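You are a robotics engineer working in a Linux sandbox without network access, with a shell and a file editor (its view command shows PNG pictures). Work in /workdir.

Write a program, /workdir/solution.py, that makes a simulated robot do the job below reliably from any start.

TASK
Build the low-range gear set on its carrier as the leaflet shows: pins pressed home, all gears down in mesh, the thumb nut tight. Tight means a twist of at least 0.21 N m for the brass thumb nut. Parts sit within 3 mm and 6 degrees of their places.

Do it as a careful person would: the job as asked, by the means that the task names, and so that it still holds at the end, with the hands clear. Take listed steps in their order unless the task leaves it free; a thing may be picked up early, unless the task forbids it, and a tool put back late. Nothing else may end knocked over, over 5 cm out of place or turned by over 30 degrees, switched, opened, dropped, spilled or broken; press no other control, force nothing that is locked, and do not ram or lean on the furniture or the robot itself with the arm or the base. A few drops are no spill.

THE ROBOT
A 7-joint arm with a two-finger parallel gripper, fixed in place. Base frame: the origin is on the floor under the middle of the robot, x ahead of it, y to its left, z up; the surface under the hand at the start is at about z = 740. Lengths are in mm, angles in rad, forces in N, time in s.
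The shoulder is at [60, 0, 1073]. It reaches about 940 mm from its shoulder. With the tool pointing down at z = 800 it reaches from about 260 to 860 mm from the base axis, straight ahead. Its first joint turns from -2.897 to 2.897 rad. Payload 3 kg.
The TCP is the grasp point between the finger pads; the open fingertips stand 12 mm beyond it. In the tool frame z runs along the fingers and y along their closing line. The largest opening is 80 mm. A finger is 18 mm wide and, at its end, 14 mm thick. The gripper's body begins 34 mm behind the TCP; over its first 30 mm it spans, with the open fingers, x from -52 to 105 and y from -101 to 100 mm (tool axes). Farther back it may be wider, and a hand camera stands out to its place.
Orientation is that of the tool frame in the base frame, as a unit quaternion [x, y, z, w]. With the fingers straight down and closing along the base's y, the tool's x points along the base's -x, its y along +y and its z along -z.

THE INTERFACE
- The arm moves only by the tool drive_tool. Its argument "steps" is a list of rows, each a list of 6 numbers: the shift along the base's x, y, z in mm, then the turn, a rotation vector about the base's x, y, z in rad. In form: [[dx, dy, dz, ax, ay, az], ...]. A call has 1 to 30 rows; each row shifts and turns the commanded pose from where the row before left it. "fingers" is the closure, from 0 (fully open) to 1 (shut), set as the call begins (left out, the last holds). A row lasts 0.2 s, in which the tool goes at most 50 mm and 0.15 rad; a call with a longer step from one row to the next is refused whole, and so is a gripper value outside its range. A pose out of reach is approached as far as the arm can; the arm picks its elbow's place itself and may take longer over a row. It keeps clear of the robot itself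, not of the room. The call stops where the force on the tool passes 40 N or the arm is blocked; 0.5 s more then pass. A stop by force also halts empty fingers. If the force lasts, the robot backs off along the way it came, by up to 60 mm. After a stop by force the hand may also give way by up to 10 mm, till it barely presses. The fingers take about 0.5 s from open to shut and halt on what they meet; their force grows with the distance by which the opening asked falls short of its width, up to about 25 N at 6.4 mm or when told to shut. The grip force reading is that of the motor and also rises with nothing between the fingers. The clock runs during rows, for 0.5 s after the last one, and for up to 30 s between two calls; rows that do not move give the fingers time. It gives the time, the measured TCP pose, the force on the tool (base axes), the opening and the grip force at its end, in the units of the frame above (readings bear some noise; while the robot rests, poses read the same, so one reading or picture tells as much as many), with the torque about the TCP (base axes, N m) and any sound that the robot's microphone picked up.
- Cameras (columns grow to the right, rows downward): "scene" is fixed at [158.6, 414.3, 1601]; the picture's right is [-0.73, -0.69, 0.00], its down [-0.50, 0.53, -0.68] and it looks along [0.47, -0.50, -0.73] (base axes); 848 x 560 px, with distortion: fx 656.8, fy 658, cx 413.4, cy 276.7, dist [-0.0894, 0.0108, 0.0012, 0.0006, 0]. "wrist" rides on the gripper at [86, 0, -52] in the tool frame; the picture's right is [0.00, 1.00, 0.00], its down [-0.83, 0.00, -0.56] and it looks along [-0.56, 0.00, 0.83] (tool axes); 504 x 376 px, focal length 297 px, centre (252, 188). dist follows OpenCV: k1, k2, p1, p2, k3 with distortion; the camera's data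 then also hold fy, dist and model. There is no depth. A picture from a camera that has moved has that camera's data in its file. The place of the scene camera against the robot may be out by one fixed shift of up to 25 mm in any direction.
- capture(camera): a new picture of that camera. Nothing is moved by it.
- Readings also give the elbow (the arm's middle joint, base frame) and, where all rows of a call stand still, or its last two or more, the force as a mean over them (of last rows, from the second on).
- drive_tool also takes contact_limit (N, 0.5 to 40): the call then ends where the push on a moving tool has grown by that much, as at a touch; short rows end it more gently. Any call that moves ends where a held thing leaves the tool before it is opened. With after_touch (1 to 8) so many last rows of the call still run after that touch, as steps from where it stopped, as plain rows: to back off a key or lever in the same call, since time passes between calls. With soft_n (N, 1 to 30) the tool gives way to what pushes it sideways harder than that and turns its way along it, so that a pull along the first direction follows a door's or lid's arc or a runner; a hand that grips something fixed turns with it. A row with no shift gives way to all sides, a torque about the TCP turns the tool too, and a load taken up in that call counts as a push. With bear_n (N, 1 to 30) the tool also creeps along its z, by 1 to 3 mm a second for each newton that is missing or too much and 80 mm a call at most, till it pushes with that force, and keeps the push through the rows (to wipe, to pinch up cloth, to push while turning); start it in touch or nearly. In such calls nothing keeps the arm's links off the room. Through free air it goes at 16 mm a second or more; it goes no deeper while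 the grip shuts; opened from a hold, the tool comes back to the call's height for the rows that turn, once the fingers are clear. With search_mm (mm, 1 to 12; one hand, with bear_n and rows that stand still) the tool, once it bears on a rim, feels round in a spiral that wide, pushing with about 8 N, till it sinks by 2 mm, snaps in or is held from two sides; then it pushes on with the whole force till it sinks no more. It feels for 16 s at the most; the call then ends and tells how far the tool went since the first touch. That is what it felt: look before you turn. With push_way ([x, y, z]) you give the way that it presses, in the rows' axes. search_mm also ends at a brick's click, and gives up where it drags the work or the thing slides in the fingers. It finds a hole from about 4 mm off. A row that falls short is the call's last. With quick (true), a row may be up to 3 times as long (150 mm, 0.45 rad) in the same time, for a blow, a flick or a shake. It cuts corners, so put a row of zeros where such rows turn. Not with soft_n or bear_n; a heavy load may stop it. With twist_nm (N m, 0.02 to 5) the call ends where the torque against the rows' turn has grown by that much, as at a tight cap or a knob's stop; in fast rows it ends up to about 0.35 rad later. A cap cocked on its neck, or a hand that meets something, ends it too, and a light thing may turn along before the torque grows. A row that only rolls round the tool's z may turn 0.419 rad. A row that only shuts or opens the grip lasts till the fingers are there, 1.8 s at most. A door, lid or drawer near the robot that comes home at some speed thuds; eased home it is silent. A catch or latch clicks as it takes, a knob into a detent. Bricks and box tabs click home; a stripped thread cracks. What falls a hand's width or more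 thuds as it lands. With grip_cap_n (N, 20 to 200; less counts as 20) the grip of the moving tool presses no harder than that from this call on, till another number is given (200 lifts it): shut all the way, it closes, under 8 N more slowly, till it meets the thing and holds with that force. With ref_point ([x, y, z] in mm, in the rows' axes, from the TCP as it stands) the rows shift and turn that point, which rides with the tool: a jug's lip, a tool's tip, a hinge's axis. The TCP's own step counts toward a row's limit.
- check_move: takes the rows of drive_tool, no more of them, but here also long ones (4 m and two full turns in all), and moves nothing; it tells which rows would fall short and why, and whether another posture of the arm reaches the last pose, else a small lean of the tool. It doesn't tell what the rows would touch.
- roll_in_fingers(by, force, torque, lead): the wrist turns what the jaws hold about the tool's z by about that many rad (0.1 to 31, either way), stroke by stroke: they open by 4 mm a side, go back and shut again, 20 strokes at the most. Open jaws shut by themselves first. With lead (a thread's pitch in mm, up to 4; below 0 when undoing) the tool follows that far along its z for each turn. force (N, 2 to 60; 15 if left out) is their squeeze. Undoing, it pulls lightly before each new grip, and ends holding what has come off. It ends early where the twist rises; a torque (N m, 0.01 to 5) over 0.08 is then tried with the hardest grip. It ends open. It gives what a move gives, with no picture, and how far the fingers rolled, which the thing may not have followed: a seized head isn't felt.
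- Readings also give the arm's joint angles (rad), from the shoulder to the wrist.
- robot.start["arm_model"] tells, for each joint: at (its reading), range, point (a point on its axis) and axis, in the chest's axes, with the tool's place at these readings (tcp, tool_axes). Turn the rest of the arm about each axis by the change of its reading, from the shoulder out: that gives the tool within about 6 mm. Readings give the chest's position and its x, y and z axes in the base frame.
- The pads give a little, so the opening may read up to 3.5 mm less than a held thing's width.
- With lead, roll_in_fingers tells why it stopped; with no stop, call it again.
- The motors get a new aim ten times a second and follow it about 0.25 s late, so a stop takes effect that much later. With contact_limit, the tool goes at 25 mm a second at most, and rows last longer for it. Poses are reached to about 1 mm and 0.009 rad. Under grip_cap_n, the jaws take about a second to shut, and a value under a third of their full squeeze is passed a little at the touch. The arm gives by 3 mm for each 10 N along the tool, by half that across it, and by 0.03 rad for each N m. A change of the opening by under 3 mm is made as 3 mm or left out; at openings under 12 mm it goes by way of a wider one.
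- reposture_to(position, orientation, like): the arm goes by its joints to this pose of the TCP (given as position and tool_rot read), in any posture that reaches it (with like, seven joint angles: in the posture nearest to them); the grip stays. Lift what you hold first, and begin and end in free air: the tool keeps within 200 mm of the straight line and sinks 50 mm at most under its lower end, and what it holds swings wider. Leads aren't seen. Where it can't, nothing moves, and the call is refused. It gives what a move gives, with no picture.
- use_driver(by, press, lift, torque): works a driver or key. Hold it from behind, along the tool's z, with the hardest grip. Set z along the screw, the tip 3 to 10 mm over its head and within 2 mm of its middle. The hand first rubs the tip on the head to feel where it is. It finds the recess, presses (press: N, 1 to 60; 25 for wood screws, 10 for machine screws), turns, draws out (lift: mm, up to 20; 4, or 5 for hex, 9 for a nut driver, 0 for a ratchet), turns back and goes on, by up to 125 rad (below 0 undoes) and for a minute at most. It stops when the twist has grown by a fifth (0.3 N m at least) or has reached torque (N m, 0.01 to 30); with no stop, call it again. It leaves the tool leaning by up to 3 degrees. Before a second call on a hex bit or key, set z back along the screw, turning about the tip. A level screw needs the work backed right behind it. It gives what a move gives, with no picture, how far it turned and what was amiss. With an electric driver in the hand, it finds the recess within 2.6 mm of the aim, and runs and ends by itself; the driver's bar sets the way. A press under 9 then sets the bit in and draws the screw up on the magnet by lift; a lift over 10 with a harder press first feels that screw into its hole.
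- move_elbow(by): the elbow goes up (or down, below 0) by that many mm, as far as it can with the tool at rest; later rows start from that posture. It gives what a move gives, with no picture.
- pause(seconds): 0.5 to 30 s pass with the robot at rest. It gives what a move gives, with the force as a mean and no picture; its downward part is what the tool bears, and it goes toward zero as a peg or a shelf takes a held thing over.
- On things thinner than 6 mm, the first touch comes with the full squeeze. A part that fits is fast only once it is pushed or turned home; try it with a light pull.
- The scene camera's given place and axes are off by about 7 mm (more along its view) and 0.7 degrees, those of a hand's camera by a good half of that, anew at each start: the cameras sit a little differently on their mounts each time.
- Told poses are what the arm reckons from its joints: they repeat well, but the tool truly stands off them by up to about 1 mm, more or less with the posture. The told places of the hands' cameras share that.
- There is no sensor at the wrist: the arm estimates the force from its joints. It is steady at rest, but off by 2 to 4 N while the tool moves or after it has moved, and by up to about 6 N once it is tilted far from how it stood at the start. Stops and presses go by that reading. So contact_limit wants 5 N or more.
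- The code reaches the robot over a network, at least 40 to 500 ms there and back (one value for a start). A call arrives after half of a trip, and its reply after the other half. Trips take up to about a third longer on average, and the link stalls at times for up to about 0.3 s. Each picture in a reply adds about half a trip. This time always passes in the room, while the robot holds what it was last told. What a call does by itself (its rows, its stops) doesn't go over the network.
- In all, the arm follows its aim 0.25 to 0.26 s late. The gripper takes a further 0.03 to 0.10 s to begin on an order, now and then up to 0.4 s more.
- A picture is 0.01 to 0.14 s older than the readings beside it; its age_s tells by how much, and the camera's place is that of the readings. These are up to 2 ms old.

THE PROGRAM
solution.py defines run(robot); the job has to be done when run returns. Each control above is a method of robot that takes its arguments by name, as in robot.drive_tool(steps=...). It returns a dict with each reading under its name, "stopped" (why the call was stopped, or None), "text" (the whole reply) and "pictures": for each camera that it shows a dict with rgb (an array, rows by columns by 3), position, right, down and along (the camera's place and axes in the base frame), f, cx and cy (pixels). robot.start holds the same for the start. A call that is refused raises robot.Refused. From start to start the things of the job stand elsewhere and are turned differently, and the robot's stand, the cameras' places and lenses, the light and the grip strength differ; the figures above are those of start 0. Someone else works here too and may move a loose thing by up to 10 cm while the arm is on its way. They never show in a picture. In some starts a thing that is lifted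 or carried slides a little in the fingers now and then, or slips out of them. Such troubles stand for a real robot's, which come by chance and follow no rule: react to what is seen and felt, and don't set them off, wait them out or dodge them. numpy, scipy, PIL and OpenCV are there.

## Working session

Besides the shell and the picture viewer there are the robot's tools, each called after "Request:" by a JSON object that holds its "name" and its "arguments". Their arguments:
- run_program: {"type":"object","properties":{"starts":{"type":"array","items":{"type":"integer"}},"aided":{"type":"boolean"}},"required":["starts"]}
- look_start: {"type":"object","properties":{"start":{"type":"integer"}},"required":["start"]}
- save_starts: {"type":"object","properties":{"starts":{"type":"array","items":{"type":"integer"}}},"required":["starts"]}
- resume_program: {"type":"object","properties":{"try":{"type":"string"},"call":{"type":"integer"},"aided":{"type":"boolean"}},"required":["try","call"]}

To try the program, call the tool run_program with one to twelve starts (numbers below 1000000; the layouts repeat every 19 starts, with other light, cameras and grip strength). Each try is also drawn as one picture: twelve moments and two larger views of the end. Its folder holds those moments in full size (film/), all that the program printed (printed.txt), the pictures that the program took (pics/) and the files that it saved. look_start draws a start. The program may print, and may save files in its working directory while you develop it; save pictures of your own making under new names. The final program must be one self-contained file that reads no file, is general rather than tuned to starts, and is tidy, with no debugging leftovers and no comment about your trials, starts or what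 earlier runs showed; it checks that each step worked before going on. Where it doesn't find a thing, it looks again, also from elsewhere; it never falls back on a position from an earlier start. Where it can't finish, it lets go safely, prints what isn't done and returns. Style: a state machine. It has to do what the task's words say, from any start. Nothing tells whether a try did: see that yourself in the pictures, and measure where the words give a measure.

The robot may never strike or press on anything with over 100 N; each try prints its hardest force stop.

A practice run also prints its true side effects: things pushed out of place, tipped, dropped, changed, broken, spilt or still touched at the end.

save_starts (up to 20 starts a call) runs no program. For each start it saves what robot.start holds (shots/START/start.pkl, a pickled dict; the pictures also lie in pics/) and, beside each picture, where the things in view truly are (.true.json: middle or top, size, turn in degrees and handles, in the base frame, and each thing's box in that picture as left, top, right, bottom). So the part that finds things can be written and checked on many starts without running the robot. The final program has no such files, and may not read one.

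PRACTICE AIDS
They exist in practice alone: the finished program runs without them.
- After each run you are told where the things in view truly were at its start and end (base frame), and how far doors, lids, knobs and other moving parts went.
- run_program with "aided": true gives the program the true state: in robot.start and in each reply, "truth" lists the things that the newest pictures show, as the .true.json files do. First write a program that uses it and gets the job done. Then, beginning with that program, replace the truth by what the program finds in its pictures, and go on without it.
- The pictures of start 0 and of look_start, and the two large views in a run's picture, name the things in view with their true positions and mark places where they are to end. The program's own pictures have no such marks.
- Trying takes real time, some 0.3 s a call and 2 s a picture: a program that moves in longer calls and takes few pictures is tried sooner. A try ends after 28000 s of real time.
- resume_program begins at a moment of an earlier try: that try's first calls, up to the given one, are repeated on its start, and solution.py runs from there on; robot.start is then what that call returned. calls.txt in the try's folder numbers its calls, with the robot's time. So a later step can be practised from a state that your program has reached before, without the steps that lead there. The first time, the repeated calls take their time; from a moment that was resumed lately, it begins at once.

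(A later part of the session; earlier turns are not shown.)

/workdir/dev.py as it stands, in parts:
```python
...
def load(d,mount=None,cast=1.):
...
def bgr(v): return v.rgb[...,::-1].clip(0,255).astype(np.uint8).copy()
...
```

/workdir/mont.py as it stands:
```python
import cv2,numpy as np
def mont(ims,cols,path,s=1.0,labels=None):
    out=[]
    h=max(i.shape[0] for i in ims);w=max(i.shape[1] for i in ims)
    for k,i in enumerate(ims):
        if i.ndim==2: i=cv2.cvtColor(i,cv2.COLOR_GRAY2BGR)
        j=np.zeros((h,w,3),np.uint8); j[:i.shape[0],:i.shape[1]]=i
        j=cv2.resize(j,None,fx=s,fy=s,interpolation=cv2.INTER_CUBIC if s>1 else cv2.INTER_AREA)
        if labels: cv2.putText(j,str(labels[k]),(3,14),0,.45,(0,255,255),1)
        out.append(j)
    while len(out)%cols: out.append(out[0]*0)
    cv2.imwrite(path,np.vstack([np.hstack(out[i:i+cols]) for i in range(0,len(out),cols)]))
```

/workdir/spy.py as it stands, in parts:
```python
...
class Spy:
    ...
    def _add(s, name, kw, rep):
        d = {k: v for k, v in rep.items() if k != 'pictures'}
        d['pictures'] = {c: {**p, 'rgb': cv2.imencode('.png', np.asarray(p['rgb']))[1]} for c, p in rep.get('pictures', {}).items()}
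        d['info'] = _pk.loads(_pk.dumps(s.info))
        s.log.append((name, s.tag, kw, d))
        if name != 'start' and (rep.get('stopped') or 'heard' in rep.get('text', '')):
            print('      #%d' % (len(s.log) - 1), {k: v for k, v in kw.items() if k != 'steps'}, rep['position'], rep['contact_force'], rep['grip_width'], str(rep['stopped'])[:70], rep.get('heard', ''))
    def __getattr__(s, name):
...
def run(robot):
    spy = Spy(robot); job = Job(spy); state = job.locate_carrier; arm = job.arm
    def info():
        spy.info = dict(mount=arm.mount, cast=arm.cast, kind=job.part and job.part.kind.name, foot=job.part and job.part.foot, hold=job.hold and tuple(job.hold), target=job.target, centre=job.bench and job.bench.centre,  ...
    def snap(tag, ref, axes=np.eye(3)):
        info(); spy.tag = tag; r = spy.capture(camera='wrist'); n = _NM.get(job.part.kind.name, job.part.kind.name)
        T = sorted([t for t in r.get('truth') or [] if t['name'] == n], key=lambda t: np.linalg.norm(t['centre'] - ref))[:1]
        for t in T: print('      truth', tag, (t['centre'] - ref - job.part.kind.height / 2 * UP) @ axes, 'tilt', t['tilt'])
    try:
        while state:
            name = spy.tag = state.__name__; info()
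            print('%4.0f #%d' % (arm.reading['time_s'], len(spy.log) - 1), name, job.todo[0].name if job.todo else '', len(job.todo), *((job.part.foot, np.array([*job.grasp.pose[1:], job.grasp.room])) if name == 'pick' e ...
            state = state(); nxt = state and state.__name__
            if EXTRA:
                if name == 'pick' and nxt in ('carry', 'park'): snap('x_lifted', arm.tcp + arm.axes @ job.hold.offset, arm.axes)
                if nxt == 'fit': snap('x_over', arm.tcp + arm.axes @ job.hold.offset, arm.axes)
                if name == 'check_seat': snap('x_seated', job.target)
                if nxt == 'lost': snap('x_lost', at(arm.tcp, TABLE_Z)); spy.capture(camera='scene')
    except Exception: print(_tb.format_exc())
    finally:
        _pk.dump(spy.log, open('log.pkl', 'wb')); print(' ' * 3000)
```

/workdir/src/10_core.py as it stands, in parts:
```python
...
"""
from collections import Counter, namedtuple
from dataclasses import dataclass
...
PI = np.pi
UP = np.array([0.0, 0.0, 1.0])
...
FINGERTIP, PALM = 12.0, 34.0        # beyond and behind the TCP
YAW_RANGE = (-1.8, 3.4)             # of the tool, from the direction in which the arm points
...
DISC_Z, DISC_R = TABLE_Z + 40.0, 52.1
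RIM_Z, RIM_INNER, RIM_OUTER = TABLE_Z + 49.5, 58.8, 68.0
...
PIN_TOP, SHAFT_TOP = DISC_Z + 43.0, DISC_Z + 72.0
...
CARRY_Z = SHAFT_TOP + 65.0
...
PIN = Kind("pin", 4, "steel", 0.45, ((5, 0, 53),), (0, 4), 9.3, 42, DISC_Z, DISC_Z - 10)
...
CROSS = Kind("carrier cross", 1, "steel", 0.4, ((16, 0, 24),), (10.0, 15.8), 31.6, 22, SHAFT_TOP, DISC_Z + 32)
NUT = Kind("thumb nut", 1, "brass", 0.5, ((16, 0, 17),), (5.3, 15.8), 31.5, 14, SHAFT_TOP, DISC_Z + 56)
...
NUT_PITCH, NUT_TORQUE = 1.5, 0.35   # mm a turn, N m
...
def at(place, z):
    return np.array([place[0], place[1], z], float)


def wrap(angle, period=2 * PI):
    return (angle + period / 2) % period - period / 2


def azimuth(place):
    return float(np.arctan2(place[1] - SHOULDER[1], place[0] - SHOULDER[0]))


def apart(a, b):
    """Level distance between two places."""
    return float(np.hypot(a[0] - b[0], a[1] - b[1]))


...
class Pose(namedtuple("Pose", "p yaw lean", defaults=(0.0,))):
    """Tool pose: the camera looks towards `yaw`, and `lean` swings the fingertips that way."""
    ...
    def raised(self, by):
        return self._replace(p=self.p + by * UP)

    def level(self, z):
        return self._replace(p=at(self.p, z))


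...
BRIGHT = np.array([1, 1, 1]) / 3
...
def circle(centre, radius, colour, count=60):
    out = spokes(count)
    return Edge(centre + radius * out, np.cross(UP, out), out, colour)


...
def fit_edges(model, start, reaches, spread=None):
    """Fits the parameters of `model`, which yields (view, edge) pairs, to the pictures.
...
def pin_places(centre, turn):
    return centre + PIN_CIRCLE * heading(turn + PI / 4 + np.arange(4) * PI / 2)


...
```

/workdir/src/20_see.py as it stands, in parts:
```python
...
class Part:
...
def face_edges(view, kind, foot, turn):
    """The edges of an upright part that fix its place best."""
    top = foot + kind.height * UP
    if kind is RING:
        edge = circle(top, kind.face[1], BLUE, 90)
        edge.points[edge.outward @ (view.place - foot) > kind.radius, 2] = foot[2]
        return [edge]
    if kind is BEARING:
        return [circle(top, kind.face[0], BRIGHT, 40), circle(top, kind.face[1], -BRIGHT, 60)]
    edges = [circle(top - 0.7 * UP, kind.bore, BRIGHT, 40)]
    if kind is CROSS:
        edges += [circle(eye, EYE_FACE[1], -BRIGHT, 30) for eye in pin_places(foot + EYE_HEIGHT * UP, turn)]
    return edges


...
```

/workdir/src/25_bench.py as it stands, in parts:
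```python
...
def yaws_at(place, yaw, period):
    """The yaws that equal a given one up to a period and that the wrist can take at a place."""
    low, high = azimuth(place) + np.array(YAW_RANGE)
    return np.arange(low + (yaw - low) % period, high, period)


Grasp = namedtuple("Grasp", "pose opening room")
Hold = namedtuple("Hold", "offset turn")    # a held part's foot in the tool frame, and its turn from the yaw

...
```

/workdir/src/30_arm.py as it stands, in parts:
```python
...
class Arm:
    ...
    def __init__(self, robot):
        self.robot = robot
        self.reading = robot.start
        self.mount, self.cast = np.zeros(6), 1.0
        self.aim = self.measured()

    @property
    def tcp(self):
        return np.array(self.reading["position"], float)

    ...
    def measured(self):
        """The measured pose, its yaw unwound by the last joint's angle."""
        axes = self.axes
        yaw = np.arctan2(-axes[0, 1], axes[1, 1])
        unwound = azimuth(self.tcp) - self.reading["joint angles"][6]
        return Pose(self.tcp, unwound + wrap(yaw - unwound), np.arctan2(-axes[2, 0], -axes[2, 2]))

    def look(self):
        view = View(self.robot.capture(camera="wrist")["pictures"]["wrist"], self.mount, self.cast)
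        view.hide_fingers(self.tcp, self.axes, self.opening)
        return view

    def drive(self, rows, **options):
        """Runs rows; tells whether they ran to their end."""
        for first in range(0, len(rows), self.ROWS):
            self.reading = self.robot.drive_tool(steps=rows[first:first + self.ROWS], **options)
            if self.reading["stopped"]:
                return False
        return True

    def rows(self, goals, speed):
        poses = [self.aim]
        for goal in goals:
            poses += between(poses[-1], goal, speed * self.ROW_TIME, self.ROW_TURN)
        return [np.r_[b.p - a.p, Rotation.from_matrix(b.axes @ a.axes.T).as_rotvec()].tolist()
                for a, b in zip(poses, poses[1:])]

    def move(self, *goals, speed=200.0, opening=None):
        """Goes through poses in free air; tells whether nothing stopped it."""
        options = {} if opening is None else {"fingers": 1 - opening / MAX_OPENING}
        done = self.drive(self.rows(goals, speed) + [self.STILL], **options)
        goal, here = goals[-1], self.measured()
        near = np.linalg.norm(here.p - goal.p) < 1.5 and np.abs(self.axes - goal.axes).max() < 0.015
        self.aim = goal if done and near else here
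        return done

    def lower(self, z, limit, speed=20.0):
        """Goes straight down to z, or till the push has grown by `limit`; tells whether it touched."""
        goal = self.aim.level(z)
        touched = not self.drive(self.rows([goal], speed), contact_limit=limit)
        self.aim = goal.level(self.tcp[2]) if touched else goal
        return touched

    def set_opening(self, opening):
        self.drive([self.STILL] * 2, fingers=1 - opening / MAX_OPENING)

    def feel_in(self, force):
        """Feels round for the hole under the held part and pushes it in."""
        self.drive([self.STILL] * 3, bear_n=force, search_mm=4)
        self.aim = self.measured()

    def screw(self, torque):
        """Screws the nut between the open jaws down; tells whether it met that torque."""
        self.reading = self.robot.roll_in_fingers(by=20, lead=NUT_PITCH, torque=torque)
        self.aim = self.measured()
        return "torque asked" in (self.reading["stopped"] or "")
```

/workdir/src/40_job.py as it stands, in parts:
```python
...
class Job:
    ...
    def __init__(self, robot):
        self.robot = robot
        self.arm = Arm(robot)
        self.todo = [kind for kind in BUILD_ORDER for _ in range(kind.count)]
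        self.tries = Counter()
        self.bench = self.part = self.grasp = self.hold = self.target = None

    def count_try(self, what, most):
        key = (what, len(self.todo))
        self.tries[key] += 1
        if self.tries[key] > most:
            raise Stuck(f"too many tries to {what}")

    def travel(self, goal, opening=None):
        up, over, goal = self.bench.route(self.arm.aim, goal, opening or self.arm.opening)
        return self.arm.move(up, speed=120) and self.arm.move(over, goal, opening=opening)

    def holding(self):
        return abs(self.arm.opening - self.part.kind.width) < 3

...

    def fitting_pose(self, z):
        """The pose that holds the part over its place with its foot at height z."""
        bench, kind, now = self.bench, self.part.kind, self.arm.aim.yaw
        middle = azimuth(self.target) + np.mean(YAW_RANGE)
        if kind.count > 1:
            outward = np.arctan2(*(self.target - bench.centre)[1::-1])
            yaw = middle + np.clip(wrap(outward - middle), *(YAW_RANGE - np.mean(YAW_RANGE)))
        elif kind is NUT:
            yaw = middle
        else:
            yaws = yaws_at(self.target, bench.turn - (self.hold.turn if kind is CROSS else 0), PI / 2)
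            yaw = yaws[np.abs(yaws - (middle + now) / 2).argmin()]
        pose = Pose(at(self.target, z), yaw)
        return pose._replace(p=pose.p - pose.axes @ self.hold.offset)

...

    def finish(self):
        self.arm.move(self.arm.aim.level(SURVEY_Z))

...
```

```bash
cd /workdir && python3 - <<'EOF'
p='/workdir/src/30_arm.py'; s=open(p).read()
s=s.replace('''        return [np.r_[b.p - a.p, Rotation''','''        return [np.r_[b.p.round(1) - a.p.round(1), Rotation''')
s=s.replace('''    def rows(self, goals, speed):
''','''    def rows(self, goals, speed):
        """Rows through poses, in the robot's steps of 0.1 mm so that no rounding adds up."""
''')
s=s.replace("< 1.5 and","< 1.2 and")
s=s.replace('''            self.reading = self.robot.drive_tool(steps=rows[first:first + self.ROWS], **options)
''','''            self.note(self.robot.drive_tool(steps=rows[first:first + self.ROWS], **options))
''')
s=s.replace("self.reading = self.robot.roll_in_fingers(by=20, lead=NUT_PITCH, torque=torque)","self.note(self.robot.roll_in_fingers(by=20, lead=NUT_PITCH, torque=torque))")
s=s.replace('''    def look(self):''','''    def note(self, reading):
        self.reading = reading
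        self.heard += re.findall("snap|pop", str(reading.get("heard")))

    def look(self):''')
s=s.replace("        self.aim = self.measured()\n\n    @property","        self.aim = self.measured()\n        self.heard = []\n\n    @property",1)
open(p,'w').write(s)
p='/workdir/src/10_core.py'; s=open(p).read()
s=s.replace("from collections","import re\nfrom collections",1)
s+='''

def refit_carrier(view, centre):
    """The carrier's middle as the arm reckons it in its present posture."""
    def model(values):
        return [(view, circle(at(values, RIM_Z), RIM_INNER, BRIGHT, 90)),
                (view, circle(at(values, RIM_Z), RIM_OUTER, -BRIGHT, 90))]

    values, share = fit_edges(model, centre[:2], (4, 2.5, 1.5), spread=[1, 1])
    return at(values, DISC_Z) if share > 0.25 and apart(values, centre) < 2 else centre
'''
open(p,'w').write(s)
p='/workdir/src/40_job.py'; s=open(p).read()
a=s.index("    def fitting_pose"); b=s.index("    def finish")
s=s[:a]+'''    def yaw_over(self, place):
        """The yaw over a pin's place that keeps the shaft on the camera's side of the hand."""
        middle = azimuth(place) + np.mean(YAW_RANGE)
        outward = np.arctan2(*(place - self.bench.centre)[1::-1])
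        return middle + np.clip(wrap(outward - middle), *(YAW_RANGE - np.mean(YAW_RANGE)))

    def fitting_yaw(self):
        kind, middle = self.part.kind, azimuth(self.target) + np.mean(YAW_RANGE)
        if kind.count > 1:
            return self.yaw_over(self.target)
        if kind is NUT:
            return middle
        yaws = yaws_at(self.target, self.bench.turn - (self.hold.turn if kind is CROSS else 0), PI / 2)
        return yaws[np.abs(yaws - middle).argmin()]

    def carry(self):
        bench, kind = self.bench, self.part.kind
        places = pin_places(bench.centre, bench.turn) if kind.count > 1 else [bench.centre]
        self.target = at(places[self.todo.count(kind) - 1], kind.seat)
        self.travel(self.hold.pose(self.target, self.fitting_yaw()).level(CARRY_Z))
        return self.align if self.holding() else self.lost

    def align(self):
        arm, bench, kind = self.arm, self.bench, self.part.kind
        view = arm.look()
        place = self.target + refit_carrier(view, bench.centre) - bench.centre
        print('      refit', place - self.target)
        arm.move(self.hold.pose(at(place, kind.entry + 8), arm.aim.yaw), speed=100)
        return self.fit if self.holding() else self.lost

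    def fit(self):
        arm, kind = self.arm, self.part.kind
        grip = self.hold.offset[2]
        lowest = kind.seat + grip - 1.5
        if kind.count == 1:
            lowest = max(lowest, SHAFT_TOP - PALM + 1.5)
        enough = SHAFT_TOP + grip - 3 if kind is NUT else lowest + 4.5
        for _ in range(3):
            arm.lower(lowest, 10, 15)
            if arm.tcp[2] < enough:
                break
            arm.feel_in(10)
            if arm.tcp[2] < enough:
                break
        arm.set_opening(kind.width + 9)
        return self.tighten if kind is NUT else self.check_seat

    def check_seat(self):
        arm, kind = self.arm, self.part.kind
        arm.move(arm.aim.level(SHAFT_TOP + 25), speed=100)
        self.bench.fitted.append(Part(kind, self.target))
        self.todo.pop(0)
        if kind is PIN:
            self.loose.append(self.target)
        return self.press_pins

    def press_pins(self):
        arm = self.arm
        if "pop" in arm.heard:
            self.count_try("press the pins home", 4)
            self.loose = [part.foot for part in self.bench.fitted if part.kind is PIN]
        arm.heard.clear()
        if not self.loose:
            return self.choose
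        place = self.loose.pop()
        pose = Pose(at(place, PIN_TOP + FINGERTIP), self.yaw_over(place))
        arm.move(pose.level(SHAFT_TOP + 25), opening=0)
        arm.move(pose.raised(6), speed=100)
        arm.lower(pose.p[2] - 12, 24, 8)
        arm.move(pose.level(SHAFT_TOP + 25), speed=100)
        return self.press_pins

    def tighten(self):
        self.count_try("tighten the nut", 6)
        arm = self.arm
        arm.move(Pose(at(self.target, max(arm.tcp[2], NUT.seat + 20)), arm.aim.yaw))
        return self.check_seat if arm.screw(NUT_TORQUE) else self.tighten

'''+s[b:]
s=s.replace("        self.tries = Counter()\n","        self.tries = Counter()\n        self.loose = []\n")
open(p,'w').write(s)
p='/workdir/src/25_bench.py'; s=open(p).read()
a=s.index('Hold = namedtuple'); b=s.index('\n',a)
s=s[:a]+'''

class Hold(namedtuple("Hold", "offset turn")):
    """A held part's foot in the tool frame, and its turn from the tool's yaw."""

    def pose(self, foot, yaw):
        return Pose(foot - Pose(foot, yaw).axes @ self.offset, yaw)'''+s[b:]
open(p,'w').write(s)
p='/workdir/src/20_see.py'; s=open(p).read()
s=s.replace("top - 0.7 * UP","top - 1.3 * UP")
open(p,'w').write(s)
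p='/workdir/spy.py'; s=open(p).read()
s=s.replace("str(rep['stopped'])[:70]","str(rep['stopped']).split(': ')[-1].replace('the force on the tool ','')[:30]")
s=s.replace("                if name == 'check_seat': snap('x_seated', job.target)\n","                if name == 'check_seat' and job.part.kind.count == 1: snap('x_seated', job.target)\n")
open(p,'w').write(s)
EOF
sh mk.sh
```

```text
(no output)
```

Request:
{"name": "run_program", "arguments": {"starts": [1,4,6,8,9,11,14,15], "aided": true}}

```text
start 1: the program ran to its end; ended at 1024 s after 484 calls; force stops 0; side effects: none; picture: runs/011_start1/film.png
truly, at the start (base frame, mm): bronze bush middle [487.0, 311.0, 756.0], turned -99.0 degrees; planet gear middle [792.0, 145.0, 750.0], turned -77.0 degrees; bronze bush middle [493.0, 655.0, 756.0], turned 23.0 degrees; planet gear middle [557.0, 410.0, 750.0], turned -131.0 degrees; bronze bush middle [820.0, 293.0, 756.0], turned 124.0 degrees; planet gear middle [465.0, 221.0, 750.0], turned 55.0 degrees; bronze bush middle [552.0, 108.0, 756.0], turned -30.0 degrees; planet gear middle [625.0, 446.0, 750.0], turned -116.0 degrees; thrust bearing middle [207.0, 709.0, 745.0], turned -101.0 degrees; sun gear middle [440.0, 706.0, 750.0], turned -133.0 degrees; ring gear middle [307.0, 629.0, 750.0], turned 132.0 degrees; carrier cross middle [159.0, 809.0, 752.0], turned -45.0 degrees; planet pin middle [639.0, 362.0, 770.0], turned -56.0 degrees; planet pin middle [664.0, 325.0, 770.0], turned -56.0 degrees; planet pin middle [689.0, 289.0, 770.0], turned -56.0 degrees; planet pin middle [714.0, 253.0, 770.0], turned -56.0 degrees
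truly, at the end (base frame, mm): planet gear middle [453.0, 441.0, 800.0], turned 161.0 degrees; planet gear middle [453.0, 520.0, 800.0], turned -161.0 degrees; planet gear middle [413.0, 481.0, 800.0], turned -157.0 degrees; planet gear middle [492.0, 481.0, 800.0], turned -62.0 degrees; sun gear middle [453.0, 480.0, 800.0], turned -53.0 degrees; ring gear middle [452.0, 479.0, 813.0], turned -161.0 degrees; carrier cross middle [453.0, 481.0, 824.0], turned -45.0 degrees; planet pin middle [453.0, 521.0, 796.0], turned 1.0 degrees; planet pin middle [413.0, 481.0, 796.0], turned 116.0 degrees; planet pin middle [453.0, 441.0, 796.0], turned -167.0 degrees; planet pin middle [493.0, 481.0, 796.0], turned -55.0 degrees; brass thumb nut middle [453.0, 481.0, 844.0], turned -130.0 degrees; leaflet middle [671.0, 699.0, 873.0], turned -45.0 degrees; pin holder middle [676.0, 307.0, 750.0], turned -56.0 degrees

start 4: the program ran to its end; ended at 823 s after 491 calls; force stops 5, the hardest at 44 N; side effects: none; picture: runs/011_start4/film.png
truly, at the start (base frame, mm): bronze bush middle [478.0, -356.0, 756.0], turned -87.0 degrees; planet gear middle [504.0, -440.0, 750.0], turned -157.0 degrees; bronze bush middle [699.0, 9.0, 756.0], turned 126.0 degrees; planet gear middle [698.0, -66.0, 750.0], turned 111.0 degrees; bronze bush middle [392.0, -192.0, 756.0], turned -77.0 degrees; planet gear middle [637.0, -442.0, 750.0], turned -108.0 degrees; bronze bush middle [679.0, -283.0, 756.0], turned -30.0 degrees; planet gear middle [403.0, -328.0, 750.0], turned 81.0 degrees; thrust bearing middle [646.0, 222.0, 745.0], turned 8.0 degrees; sun gear middle [707.0, 143.0, 750.0], turned 35.0 degrees; ring gear middle [351.0, 232.0, 750.0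], turned -12.0 degrees; carrier cross middle [406.0, 369.0, 752.0], turned 0.0 degrees; planet pin middle [561.0, -222.0, 770.0], turned -89.0 degrees; planet pin middle [562.0, -266.0, 770.0], turned -89.0 degrees; planet pin middle [563.0, -310.0, 770.0], turned -89.0 degrees; planet pin middle [564.0, -354.0, 770.0], turned -89.0 degrees
truly, at the end (base frame, mm): planet gear middle [588.0, -58.0, 800.0], turned -159.0 degrees; planet gear middle [588.0, -2.0, 800.0], turned 22.0 degrees; planet gear middle [533.0, -2.0, 800.0], turned 64.0 degrees; bronze bush middle [533.0, -2.0, 796.0], turned 127.0 degrees; planet gear middle [532.0, -58.0, 800.0], turned 19.0 degrees; sun gear middle [560.0, -30.0, 800.0], turned 23.0 degrees; ring gear middle [557.0, -27.0, 810.0], turned -52.0 degrees; carrier cross middle [559.0, -29.0, 835.0], turned -2.0 degrees; brass thumb nut middle [538.0, 215.0, 748.0], turned 28.0 degrees; leaflet middle [870.0, -34.0, 873.0], turned -92.0 degrees

start 6: the program ran to its end; ended at 1030 s after 473 calls; force stops 1, the hardest at 40 N; side effects: none; picture: runs/011_start6/film.png
truly, at the start (base frame, mm): bronze bush middle [679.0, -263.0, 756.0], turned 32.0 degrees; planet gear middle [529.0, -278.0, 750.0], turned -174.0 degrees; bronze bush middle [820.0, -81.0, 756.0], turned -31.0 degrees; planet gear middle [568.0, 20.0, 750.0], turned 119.0 degrees; bronze bush middle [748.0, -226.0, 756.0], turned 113.0 degrees; planet gear middle [486.0, 266.0, 750.0], turned -86.0 degrees; bronze bush middle [451.0, 42.0, 756.0], turned -74.0 degrees; planet gear middle [612.0, -134.0, 750.0], turned -29.0 degrees; thrust bearing middle [752.0, 197.0, 745.0], turned -106.0 degrees; sun gear middle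 [771.0, 436.0, 750.0], turned 170.0 degrees; ring gear middle [553.0, 377.0, 750.0], turned 94.0 degrees; carrier cross middle [594.0, 552.0, 752.0], turned 107.0 degrees; planet pin middle [688.0, -9.0, 770.0], turned -62.0 degrees; planet pin middle [709.0, -48.0, 770.0], turned -62.0 degrees; planet pin middle [730.0, -87.0, 770.0], turned -62.0 degrees; planet pin middle [751.0, -126.0, 770.0], turned -62.0 degrees
truly, at the end (base frame, mm): planet gear middle [581.0, 142.0, 800.0], turned 73.0 degrees; planet gear middle [581.0, 198.0, 800.0], turned -148.0 degrees; planet gear middle [638.0, 199.0, 800.0], turned -35.0 degrees; planet gear middle [638.0, 142.0, 800.0], turned -59.0 degrees; sun gear middle [610.0, 170.0, 800.0], turned -132.0 degrees; ring gear middle [609.0, 171.0, 800.0], turned 147.0 degrees; carrier cross middle [610.0, 170.0, 824.0], turned 90.0 degrees; planet pin middle [638.0, 198.0, 796.0], turned -18.0 degrees; planet pin middle [582.0, 198.0, 796.0], turned 92.0 degrees; planet pin middle [582.0, 142.0, 796.0], turned 158.0 degrees; planet pin middle [638.0, 142.0, 796.0], turned -101.0 degrees; brass thumb nut middle [610.0, 170.0, 844.0], turned -18.0 degrees; leaflet middle [919.0, 170.0, 873.0], turned -90.0 degrees; pin holder middle [719.0, -68.0, 750.0], turned -62.0 degrees

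start 8: the program ran to its end; ended at 1131 s after 573 calls; force stops 1, the hardest at 40 N; side effects: none; picture: runs/011_start8/film.png
truly, at the start (base frame, mm): bronze bush middle [440.0, 126.0, 756.0], turned -158.0 degrees; planet gear middle [449.0, 72.0, 750.0], turned -11.0 degrees; bronze bush middle [552.0, -234.0, 756.0], turned -75.0 degrees; planet gear middle [823.0, -142.0, 750.0], turned 9.0 degrees; bronze bush middle [693.0, -238.0, 756.0], turned 10.0 degrees; planet gear middle [625.0, -237.0, 750.0], turned 140.0 degrees; bronze bush middle [776.0, 20.0, 756.0], turned 2.0 degrees; planet gear middle [403.0, -105.0, 750.0], turned -6.0 degrees; thrust bearing middle [778.0, 89.0, 745.0], turned -98.0 degrees; sun gear middle [650.0, 289.0, 750.0], turned -167.0 degrees; ring gear middle [497.0, 314.0, 750.0], turned -151.0 degrees; carrier cross middle [556.0, 496.0, 752.0], turned -178.0 degrees; planet pin middle [667.0, -18.0, 770.0], turned -96.0 degrees; planet pin middle [662.0, -62.0, 770.0], turned -96.0 degrees; planet pin middle [658.0, -106.0, 770.0], turned -96.0 degrees; planet pin middle [653.0, -150.0, 770.0], turned -96.0 degrees
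truly, at the end (base frame, mm): planet gear middle [582.0, 149.0, 800.0], turned 102.0 degrees; planet gear middle [639.0, 148.0, 800.0], turned -36.0 degrees; bronze bush middle [582.0, 148.0, 796.0], turned 157.0 degrees; planet gear middle [638.0, 92.0, 800.0], turned 110.0 degrees; planet gear middle [582.0, 91.0, 800.0], turned -160.0 degrees; sun gear middle [610.0, 120.0, 800.0], turned -63.0 degrees; ring gear middle [609.0, 120.0, 800.0], turned -98.0 degrees; carrier cross middle [611.0, 120.0, 824.0], turned -90.0 degrees; planet pin middle [638.0, 148.0, 796.0], turned -34.0 degrees; planet pin middle [582.0, 148.0, 796.0], turned 87.0 degrees; planet pin middle [582.0, 92.0, 796.0], turned 144.0 degrees; planet pin middle [638.0, 92.0, 796.0], turned -101.0 degrees; brass thumb nut middle [610.0, 120.0, 844.0], turned -116.0 degrees; pin holder middle [661.0, -83.0, 750.0], turned -96.0 degrees; leaflet middle [919.0, 120.0, 873.0], turned -90.0 degrees

start 9: the program ran to its end; ended at 592 s after 312 calls; force stops 0; side effects: none; picture: runs/011_start9/film.png
truly, at the start (base frame, mm): bronze bush middle [555.0, -118.0, 756.0], turned 4.0 degrees; planet gear middle [712.0, 137.0, 750.0], turned -69.0 degrees; bronze bush middle [501.0, -124.0, 756.0], turned -52.0 degrees; planet gear middle [443.0, -144.0, 750.0], turned -106.0 degrees; bronze bush middle [689.0, 32.0, 756.0], turned 6.0 degrees; planet gear middle [650.0, -296.0, 750.0], turned -65.0 degrees; bronze bush middle [728.0, -92.0, 756.0], turned -40.0 degrees; planet gear middle [428.0, -78.0, 750.0], turned -63.0 degrees; thrust bearing middle [345.0, 184.0, 745.0], turned -111.0 degrees; sun gear middle [688.0, 300.0, 750.0], turned -35.0 degrees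; ring gear middle [551.0, 238.0, 750.0], turned 12.0 degrees; carrier cross middle [522.0, 390.0, 752.0], turned -132.0 degrees; planet pin middle [659.0, -97.0, 770.0], turned -101.0 degrees; planet pin middle [650.0, -141.0, 770.0], turned -101.0 degrees; planet pin middle [641.0, -184.0, 770.0], turned -101.0 degrees; planet pin middle [633.0, -227.0, 770.0], turned -101.0 degrees
truly, at the end (base frame, mm): bronze bush middle [589.0, -140.0, 750.0], turned 87.0 degrees; planet gear middle [712.0, 137.0, 750.0], turned -69.0 degrees; bronze bush middle [532.0, 99.0, 796.0], turned 99.0 degrees; planet gear middle [443.0, -144.0, 750.0], turned -106.0 degrees; bronze bush middle [588.0, 42.0, 796.0], turned -163.0 degrees; bronze bush middle [532.0, 42.0, 796.0], turned 165.0 degrees; planet gear middle [428.0, -78.0, 750.0], turned -63.0 degrees; thrust bearing middle [345.0, 184.0, 745.0], turned -111.0 degrees; sun gear middle [688.0, 300.0, 750.0], turned -35.0 degrees; ring gear middle [551.0, 238.0, 750.0], turned 12.0 degrees; carrier cross middle [522.0, 390.0, 752.0], turned -132.0 degrees; planet pin middle [589.0, 84.0, 785.0], turned -42.0 degrees; planet pin middle [532.0, 98.0, 796.0], turned 79.0 degrees; planet pin middle [532.0, 42.0, 796.0], turned 151.0 degrees; planet pin middle [588.0, 42.0, 796.0], turned -87.0 degrees; brass thumb nut middle [343.0, 107.0, 748.0], turned 28.0 degrees

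start 11: the program ran to its end; ended at 833 s after 417 calls; force stops 1, the hardest at 40 N; side effects: none; picture: runs/011_start11/film.png
truly, at the start (base frame, mm): bronze bush middle [436.0, -7.0, 756.0], turned 11.0 degrees; planet gear middle [559.0, -107.0, 750.0], turned -125.0 degrees; bronze bush middle [668.0, -215.0, 756.0], turned 150.0 degrees; planet gear middle [447.0, -130.0, 750.0], turned -159.0 degrees; bronze bush middle [568.0, -201.0, 756.0], turned 146.0 degrees; planet gear middle [650.0, -304.0, 750.0], turned -126.0 degrees; bronze bush middle [717.0, 36.0, 756.0], turned -86.0 degrees; planet gear middle [466.0, -255.0, 750.0], turned 98.0 degrees; thrust bearing middle [697.0, 280.0, 745.0], turned -126.0 degrees; sun gear middle [617.0, 476.0, 750.0], turned -165.0 degrees; ring gear middle [571.0, 259.0, 750.0], turned 22.0 degrees; carrier cross middle [385.0, 287.0, 752.0], turned 69.0 degrees; planet pin middle [722.0, -96.0, 770.0], turned -86.0 degrees; planet pin middle [725.0, -140.0, 770.0], turned -86.0 degrees; planet pin middle [728.0, -184.0, 770.0], turned -86.0 degrees; planet pin middle [731.0, -228.0, 770.0], turned -86.0 degrees
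truly, at the end (base frame, mm): planet gear middle [532.0, 98.0, 800.0], turned 59.0 degrees; planet gear middle [588.0, 42.0, 800.0], turned 170.0 degrees; planet gear middle [588.0, 98.0, 800.0], turned -57.0 degrees; bronze bush middle [532.0, 98.0, 796.0], turned 13.0 degrees; planet gear middle [532.0, 41.0, 800.0], turned -30.0 degrees; thrust bearing middle [560.0, 70.0, 785.0], turned -60.0 degrees; sun gear middle [560.0, 70.0, 800.0], turned -120.0 degrees; ring gear middle [560.0, 69.0, 800.0], turned 84.0 degrees; carrier cross middle [560.0, 70.0, 824.0], turned 90.0 degrees; planet pin middle [532.0, 98.0, 796.0], turned 56.0 degrees; planet pin middle [532.0, 42.0, 796.0], turned 146.0 degrees; planet pin middle [588.0, 98.0, 796.0], turned -3.0 degrees; planet pin middle [588.0, 42.0, 796.0], turned -112.0 degrees; brass thumb nut middle [560.0, 70.0, 844.0], turned 59.0 degrees; leaflet middle [869.0, 58.0, 873.0], turned -89.0 degrees; pin holder middle [726.0, -162.0, 750.0], turned -86.0 degrees

start 14: the program ran to its end; ended at 884 s after 425 calls; force stops 0; side effects: none; picture: runs/011_start14/film.png
truly, at the start (base frame, mm): bronze bush middle [741.0, 155.0, 756.0], turned 160.0 degrees; planet gear middle [451.0, -20.0, 750.0], turned 178.0 degrees; bronze bush middle [463.0, -83.0, 756.0], turned 44.0 degrees; planet gear middle [491.0, -283.0, 750.0], turned -134.0 degrees; bronze bush middle [447.0, 36.0, 756.0], turned -27.0 degrees; planet gear middle [634.0, -24.0, 750.0], turned -51.0 degrees; bronze bush middle [593.0, -276.0, 756.0], turned 1.0 degrees; planet gear middle [642.0, -345.0, 750.0], turned 77.0 degrees; thrust bearing middle [702.0, 250.0, 745.0], turned 178.0 degrees; sun gear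 middle [469.0, 114.0, 750.0], turned 144.0 degrees; ring gear middle [529.0, 360.0, 750.0], turned -59.0 degrees; carrier cross middle [572.0, 553.0, 752.0], turned -121.0 degrees; planet pin middle [702.0, -23.0, 770.0], turned -91.0 degrees; planet pin middle [701.0, -67.0, 770.0], turned -91.0 degrees; planet pin middle [701.0, -111.0, 770.0], turned -91.0 degrees; planet pin middle [700.0, -155.0, 770.0], turned -91.0 degrees
truly, at the end (base frame, mm): bronze bush middle [582.0, 148.0, 796.0], turned 113.0 degrees; planet gear middle [639.0, 148.0, 800.0], turned -141.0 degrees; planet gear middle [581.0, 92.0, 800.0], turned 101.0 degrees; planet gear middle [582.0, 148.0, 800.0], turned -51.0 degrees; planet gear middle [638.0, 92.0, 800.0], turned 58.0 degrees; sun gear middle [610.0, 120.0, 800.0], turned -124.0 degrees; ring gear middle [609.0, 120.0, 800.0], turned -6.0 degrees; carrier cross middle [610.0, 120.0, 824.0], turned -90.0 degrees; planet pin middle [582.0, 148.0, 796.0], turned 48.0 degrees; planet pin middle [582.0, 92.0, 796.0], turned 146.0 degrees; planet pin middle [638.0, 92.0, 796.0], turned -91.0 degrees; planet pin middle [638.0, 148.0, 796.0], turned -12.0 degrees; brass thumb nut middle [610.0, 120.0, 844.0], turned -115.0 degrees; pin holder middle [701.0, -89.0, 750.0], turned -91.0 degrees; leaflet middle [919.0, 120.0, 873.0], turned -90.0 degrees

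start 15: the program ran to its end; ended at 915 s after 445 calls; force stops 0; side effects: none; picture: runs/011_start15/film.png
truly, at the start (base frame, mm): bronze bush middle [689.0, -416.0, 756.0], turned -40.0 degrees; planet gear middle [437.0, 87.0, 750.0], turned -122.0 degrees; bronze bush middle [500.0, -278.0, 756.0], turned -138.0 degrees; planet gear middle [516.0, -97.0, 750.0], turned 144.0 degrees; bronze bush middle [578.0, -386.0, 756.0], turned -55.0 degrees; planet gear middle [443.0, -337.0, 750.0], turned 148.0 degrees; bronze bush middle [581.0, -239.0, 756.0], turned -169.0 degrees; planet gear middle [632.0, -202.0, 750.0], turned 106.0 degrees; thrust bearing middle [762.0, 173.0, 745.0], turned -103.0 degrees; sun gear middle [390.0, 221.0, 750.0], turned 149.0 degrees; ring gear middle [644.0, 187.0, 750.0], turned -89.0 degrees; carrier cross middle [569.0, 328.0, 752.0], turned 156.0 degrees; planet pin middle [724.0, -138.0, 770.0], turned -70.0 degrees; planet pin middle [739.0, -179.0, 770.0], turned -70.0 degrees; planet pin middle [754.0, -220.0, 770.0], turned -70.0 degrees; planet pin middle [770.0, -262.0, 770.0], turned -70.0 degrees
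truly, at the end (base frame, mm): bronze bush middle [639.0, 48.0, 796.0], turned 38.0 degrees; planet gear middle [639.0, -8.0, 800.0], turned 175.0 degrees; bronze bush middle [639.0, -8.0, 796.0], turned -154.0 degrees; planet gear middle [581.0, 49.0, 800.0], turned -102.0 degrees; bronze bush middle [581.0, 49.0, 796.0], turned 117.0 degrees; planet gear middle [582.0, -9.0, 800.0], turned 84.0 degrees; bronze bush middle [582.0, -9.0, 796.0], turned 112.0 degrees; planet gear middle [635.0, -63.0, 760.0], turned 88.0 degrees; thrust bearing middle [610.0, 20.0, 785.0], turned -21.0 degrees; sun gear middle [610.0, 20.0, 800.0], turned -151.0 degrees; ring gear middle [644.0, 187.0, 750.0], turned -89.0 degrees; carrier cross middle [569.0, 328.0, 752.0], turned 156.0 degrees; planet pin middle [638.0, 48.0, 796.0], turned -13.0 degrees; planet pin middle [582.0, 48.0, 796.0], turned 81.0 degrees; planet pin middle [582.0, -8.0, 796.0], turned -146.0 degrees; planet pin middle [638.0, -8.0, 796.0], turned -94.0 degrees
```

```bash
cd /workdir; cat > rep.py <<'EOF'
import sys,glob,re
# compact report: only unusual events
for d in sorted(sum([glob.glob('/workdir/runs/'+a+('' if '_' in a else '_*')) for a in sys.argv[1:]],[])):
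    print('==',d[14:]); cur=''; out=[]; pops={}
    for l in open(d+'/printed.txt'):
        l=l.rstrip()
        if not l: continue
        m=re.match(r' *(\d+) #(\d+) (\w+) (.*?) ?(\d+)( |$)',l)
        if m:
            st,kind,left=m[3],m[4].replace(' gear','').split(' ')[-1],m[5]; cur=f'{st} {kind}{left}'
            if st not in('locate_carrier','calibrate','choose','sight','pick','carry','align','fit','check_seat','press_pins','tighten','finish','park','check_nut') and not(st=='survey' and int(m[2])<14): print(f'  #{m[2]} {cur}')
            continue
        s=l.strip()
        if s.startswith('truth'):
            v=[float(x) for x in re.findall(r'-?\d+\.?\d*',s.split('[')[1])]
            if max(map(abs,v[:3]))>2.4 or v[3]>2: print('  ',cur,s[6:])
        elif s.startswith('refit') or s.startswith('ok '): pass
        elif s.startswith('#'):
            if 'pop' in s: pops.setdefault(st+' '+kind,[]).append(s.split()[0])
            if 'changed by' in s or 'None' in s or 'twist at the wrist' in s: continue
            print('  ',cur,re.sub(r"[{}',]",'',s)[:150])
        else: print('  ',cur,s[:170])
    print('   pops:',{k:' '.join(v) for k,v in pops.items()})
EOF
python3 rep.py 011
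```

```text
== 011_start1
  #143 survey bush12
   check_seat ring3 x_seated [-1.2  0.1 16. ] tilt 1
   pops: {'fit bush': '#121 #172 #205', 'fit planet': '#329 #362', 'fit cross': '#441'}
== 011_start11
   press_pins pin16 #44 contact_limit: 24 [589.6 97.6 835.2] [0.1 -0.6 0.3] 0.0 passed its limit at 40 N (the  snap
   fit pin15 #81 bear_n: 10 search_mm: 4 [532.6 42.2 813.0] [-0.2 -0.1 0.8] 9.4 it sank and bears again or is
   fit pin14 #102 bear_n: 10 search_mm: 4 [531.5 98.7 812.7] [-0.7 1.0 4.2] 9.4 it sank and bears again or is
   fit bush13 #123 bear_n: 10 search_mm: 4 [588.9 99.3 805.7] [1.0 0.3 1.5] 15.5 it sank and bears again or is pop
   fit bush11 #173 bear_n: 10 search_mm: 4 [532.0 41.8 805.6] [1.2 -0.3 2.0] 15.5 it sank and bears again or is pop
   fit bush10 #207 bear_n: 10 search_mm: 4 [532.0 99.0 805.3] [0.5 0.6 1.5] 15.6 it sank and bears again or is pop
   align ring3 x_over [2.6 0.1 0.8] tilt 1
   pops: {'fit bush': '#123 #173 #207', 'fit planet': '#307', 'fit cross': '#374'}
== 011_start14
   fit pin15 #81 bear_n: 10 search_mm: 4 [581.8 92.0 812.9] [1.5 -0.6 -0.9] 9.6 it sank and bears again or is
   pick ring3 x_lifted [-0.9  0.1  2. ] tilt 3
   align ring3 x_over [-1.1  0.6  3.4] tilt 4
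   pops: {'fit bush': '#121 #170 #203', 'fit planet': '#303 #336'}
== 011_start15
   align pin15 x_over [-2.5  0.   0.1] tilt 0
   carry planet7 #281  [637.0 -9.8 917.5] [1.1 -0.3 1.1] 0.0 the held thing left the tool;  thud
   carry planet7 x_lost [ -2.  -53.2  10. ] tilt 0
  #283 lost planet7
  #283 survey planet7
   align planet6 x_over [-1.2  0.   3.7] tilt 0
   fit planet6 #329 bear_n: 10 search_mm: 4 [580.0 -10.7 811.0] [1.5 0.2 -1.0] 34.9 it sank and bears again or is
  #371 survey planet4
  #389 survey planet4
  #407 survey planet4
  #425 survey planet4
  #445 survey planet4
   survey planet4 Traceback (most recent call last):
   survey planet4 File "solution.py", line 1030, in run
   survey planet4 state = state(); nxt = state and state.__name__
   survey planet4 File "solution.py", line 833, in survey
   survey planet4 self.count_try("find the parts", 4)
   survey planet4 ~~~~~~~~~~~~~~^^^^^^^^^^^^^^^^^^^^^
   survey planet4 File "solution.py", line 807, in count_try
   survey planet4 raise Stuck(f"too many tries to {what}")
   survey planet4 <run_path>.Stuck: too many tries to find the parts
   pops: {'fit bush': '#119 #152 #185 #218', 'fit planet': '#328'}
== 011_start4
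   fit pin15 #80 bear_n: 10 search_mm: 4 [532.8 -2.4 812.6] [1.1 -0.5 1.1] 9.0 it sank and bears again or is
  #191 survey bush10
   check_seat ring3 x_seated [-2.1  2.8 10. ] tilt 9
   fit cross2 #369 bear_n: 10 search_mm: 4 [557.4 -30.0 843.9] [-0.9 0.3 2.8] 31.2 it sank and bears again or is pop
   fit cross2 #371 bear_n: 10 search_mm: 4 [557.7 -29.5 843.0] [1.8 0.4 1.2] 31.2 it sank and bears again or is
   fit cross2 #373 bear_n: 10 search_mm: 4 [557.5 -29.6 842.8] [1.4 -0.4 1.6] 31.2 it sank and bears again or is
   check_seat cross2 x_seated [-0.1 -0.2 10. ] tilt 8
   press_pins nut1 #378  [588.1 -1.4 843.2] [1.1 -0.1 0.0] 0.0 passed its limit at 40 N (the
   press_pins nut1 #387  [530.7 -59.0 844.2] [-0.6 1.0 2.3] 0.0 passed its limit at 40 N (the
   press_pins nut1 #391  [587.4 -2.5 843.2] [1.4 1.0 0.2] 0.0 passed its limit at 40 N (the
   press_pins nut1 #400  [530.5 -58.2 843.9] [0.9 0.5 2.6] 0.0 passed its limit at 40 N (the
   press_pins nut1 #405 contact_limit: 24 [590.0 -57.3 849.8] [-0.7 1.2 5.0] 0.0 passed its limit at 44 N (the
  #411 survey nut1
  #431 survey nut1
  #451 survey nut1
  #471 survey nut1
  #491 survey nut1
   survey nut1 Traceback (most recent call last):
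   survey nut1 File "solution.py", line 1030, in run
   survey nut1 state = state(); nxt = state and state.__name__
   survey nut1 File "solution.py", line 833, in survey
   survey nut1 self.count_try("find the parts", 4)
   survey nut1 ~~~~~~~~~~~~~~^^^^^^^^^^^^^^^^^^^^^
   survey nut1 File "solution.py", line 807, in count_try
   survey nut1 raise Stuck(f"too many tries to {what}")
   survey nut1 <run_path>.Stuck: too many tries to find the parts
   pops: {'fit bush': '#136 #169 #220', 'fit cross': '#369', 'press_pins nut': '#388'}
== 011_start6
   press_pins pin14 #85 contact_limit: 24 [581.5 198.4 835.8] [0.5 -1.8 0.5] 0.0 passed its limit at 40 N (the  snap
   fit sun8 #278 bear_n: 10 search_mm: 4 [610.2 169.2 819.2] [1.1 -2.3 -1.4] 51.9 it sank and bears again or is
   fit planet5 #363 bear_n: 10 search_mm: 4 [581.3 198.9 806.9] [-0.8 -1.8 0.3] 35.1 it sank and bears again or is
   pops: {'fit bush': '#120 #154 #187', 'fit planet': '#295 #329 #362', 'fit cross': '#430'}
== 011_start8
   fit pin17 #40 bear_n: 10 search_mm: 4 [638.9 91.7 813.2] [-0.2 1.3 1.2] 9.4 it sank and bears again or is
   press_pins pin16 #45 contact_limit: 24 [639.8 91.8 835.9] [-1.8 -0.2 0.2] 0.0 passed its limit at 40 N (the  snap
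   fit bush13 #124 bear_n: 10 search_mm: 4 [638.0 90.0 805.4] [-1.9 2.4 1.7] 15.6 it sank and bears again or is pop
   fit bush12 #158 bear_n: 10 search_mm: 4 [582.0 91.9 806.1] [-0.4 1.8 -1.4] 15.5 it sank and bears again or is pop
   pick bush11 #184  [694.8 -237.0 795.9] [-1.8 0.6 -0.8] 0.0 the held thing left the tool;
   pick bush11 x_lifted [ 0.4  2.2 30.1] tilt 0
   carry bush11 x_lost [ -1.  -56.4  40. ] tilt 0
  #189 lost bush11
  #189 survey bush11
  #240 survey bush10
   fit bush10 #270 bear_n: 10 search_mm: 4 [638.3 148.7 805.3] [-0.6 0.8 0.0] 15.3 it sank and bears again or is pop
   carry sun8 #316  [623.5 176.6 916.3] [-1.9 0.8 0.3] 0.0 the held thing left the tool;
   carry sun8 x_lost [ 49.5 193.4   0. ] tilt 0
  #318 lost sun8
  #318 survey sun8
   fit sun8 #348 bear_n: 10 search_mm: 4 [610.1 120.8 818.7] [-1.2 0.6 -3.1] 51.5 it sank and bears again or is
   pick ring3 x_lifted [ 0.7 -0.3  1.8] tilt 3
   align ring3 x_over [ 0.3 -0.2  3.7] tilt 4
   carry cross2 #476  [597.1 220.8 916.6] [-0.9 1.9 -1.4] 0.0 the held thing left the tool;  thud
   carry cross2 x_lost [-16.1  57.2   0. ] tilt 0
  #478 lost cross2
  #478 survey cross2
   pick nut1 #517  [753.7 445.9 786.2] [-3.3 1.1 -1.5] 0.0 the held thing left the tool;
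   pick nut1 x_lifted [11.1  0.4 28.7] tilt 0
   park nut1 x_lost [92.8 60.2 -0.5] tilt 0
  #522 lost nut1
  #522 survey nut1
   pick nut1 x_lifted [ 2.8 -1.  -1.3] tilt 0
   pick nut1 x_lifted [ 2.8 -0.8 -0.3] tilt 0
   align nut1 x_over [ 3.2 -1.1 -0.1] tilt 0
   pops: {'fit bush': '#124 #158 #218 #270', 'fit planet': '#397', 'fit ring': '#446'}
== 011_start9
   fit pin15 #82 bear_n: 10 search_mm: 4 [532.4 97.7 812.0] [-0.7 0.4 3.2] 9.2 it sank and bears again or is
   align pin14 x_over [-3.2  1.2 17. ] tilt 15
   fit pin14 #107 bear_n: 10 search_mm: 4 [585.6 83.1 827.1] [-1.6 -1.7 1.0] 8.6 it sank and bears again or is
   pick bush10 #219  [553.5 -119.5 795.9] [-0.6 -0.9 -1.4] 0.0 the held thing left the tool;
   pick bush10 x_lifted [-40.3  -4.6  36.2] tilt 98
   carry bush10 x_lost [-56.    0.8  40. ] tilt 0
  #224 lost bush10
  #224 survey bush10
  #246 survey bush10
  #268 survey bush10
  #290 survey bush10
  #312 survey bush10
   survey bush10 Traceback (most recent call last):
   survey bush10 File "solution.py", line 1030, in run
   survey bush10 state = state(); nxt = state and state.__name__
   survey bush10 File "solution.py", line 833, in survey
   survey bush10 self.count_try("find the parts", 4)
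   survey bush10 ~~~~~~~~~~~~~~^^^^^^^^^^^^^^^^^^^^^
   survey bush10 File "solution.py", line 807, in count_try
   survey bush10 raise Stuck(f"too many tries to {what}")
   survey bush10 <run_path>.Stuck: too many tries to find the parts
   pops: {'fit bush': '#127 #160 #193'}
```

```bash
cd /workdir && cat > t11.py <<'EOF'
from dev import *
ims=[];lab=[]
for a in sys.argv[1:]:
    d,*ii=a.split(':'); V=load('runs/'+d)
    for i in ii:
        v=min(V,key=lambda v:abs(v.i-int(i))+(v.cam!='wrist')*.5); ims.append(cv2.resize(bgr(v),(504,376))); lab.append(f'{d} {v.i} {v.tag}')
mont(ims,4,'v/a.png',.75,lab)
EOF
python3 t11.py 011_start9:100:103:105:120:220 011_start15:282:325 011_start8:185:317:477 011_start4:357 011_start1:427; sed -n '/#9[5-9] /,/#109 /p' runs/011_start9/printed.txt | cut -c1-150|head -14; grep -h refit runs/011_start[19]/printed.txt | tr -d '\n' | sed 's/ *refit//g'
```

```text
 167 #96 carry pin 14 [ 0.6  0.  41.7] 9.2
 172 #98 align pin 14
      refit [-0.  -0.3  0. ]
      truth x_over [-3.2  1.2 17. ] tilt 15
 174 #101 fit pin 14 [ 0.6  0.  41.7] 8.6
      #102 {'contact_limit': 10} [590.8, 97.9, 837.7] [-0.1, -1.6, 4.6] 8.6 changed by as much as was aske 
      #104 {'contact_limit': 10} [591.9, 94.1, 836.4] [-2.5, -1.4, 4.4] 8.6 changed by as much as was aske 
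      #106 {'contact_limit': 10} [591.3, 88.9, 833.6] [0.2, -0.9, 0.2] 8.6 changed by as much as was aske 
      #107 {'bear_n': 10, 'search_mm': 4} [585.6, 83.1, 827.1] [-1.6, -1.7, 1.0] 8.6 it sank and bears again, or is 
 222 #108 check_seat pin 14
 224 #109 press_pins bush 13
 [-0.3  0.1  0. ] [0.1 0.1 0. ] [0.6 0.  0. ] [ 0.  -0.4  0. ] [-0.4  0.   0. ] [0.3 0.1 0. ] [ 0.3 -0.1  0. ] [-0.1 -0.1  0. ] [ 0.3 -0.1  0. ] [ 0.2 -0.2  0. ] [-0.2 -0.2  0. ] [0.3 0.1 0. ] [ 0.3 -0.2  0. ] [-0.1 -0.2  0. ] [ 0.1 -0.3  0. ] [-0.6 -0.5  0. ] [-0.2 -0.3  0. ] [-0.3  0.   0. ] [-0.2 -0.1  0. ] [-0.1 -0.5  0. ] [-0.  -0.3  0. ] [-0.  -0.3  0. ] [-0.  0.  0.] [ 0.2 -0.   0. ]
```

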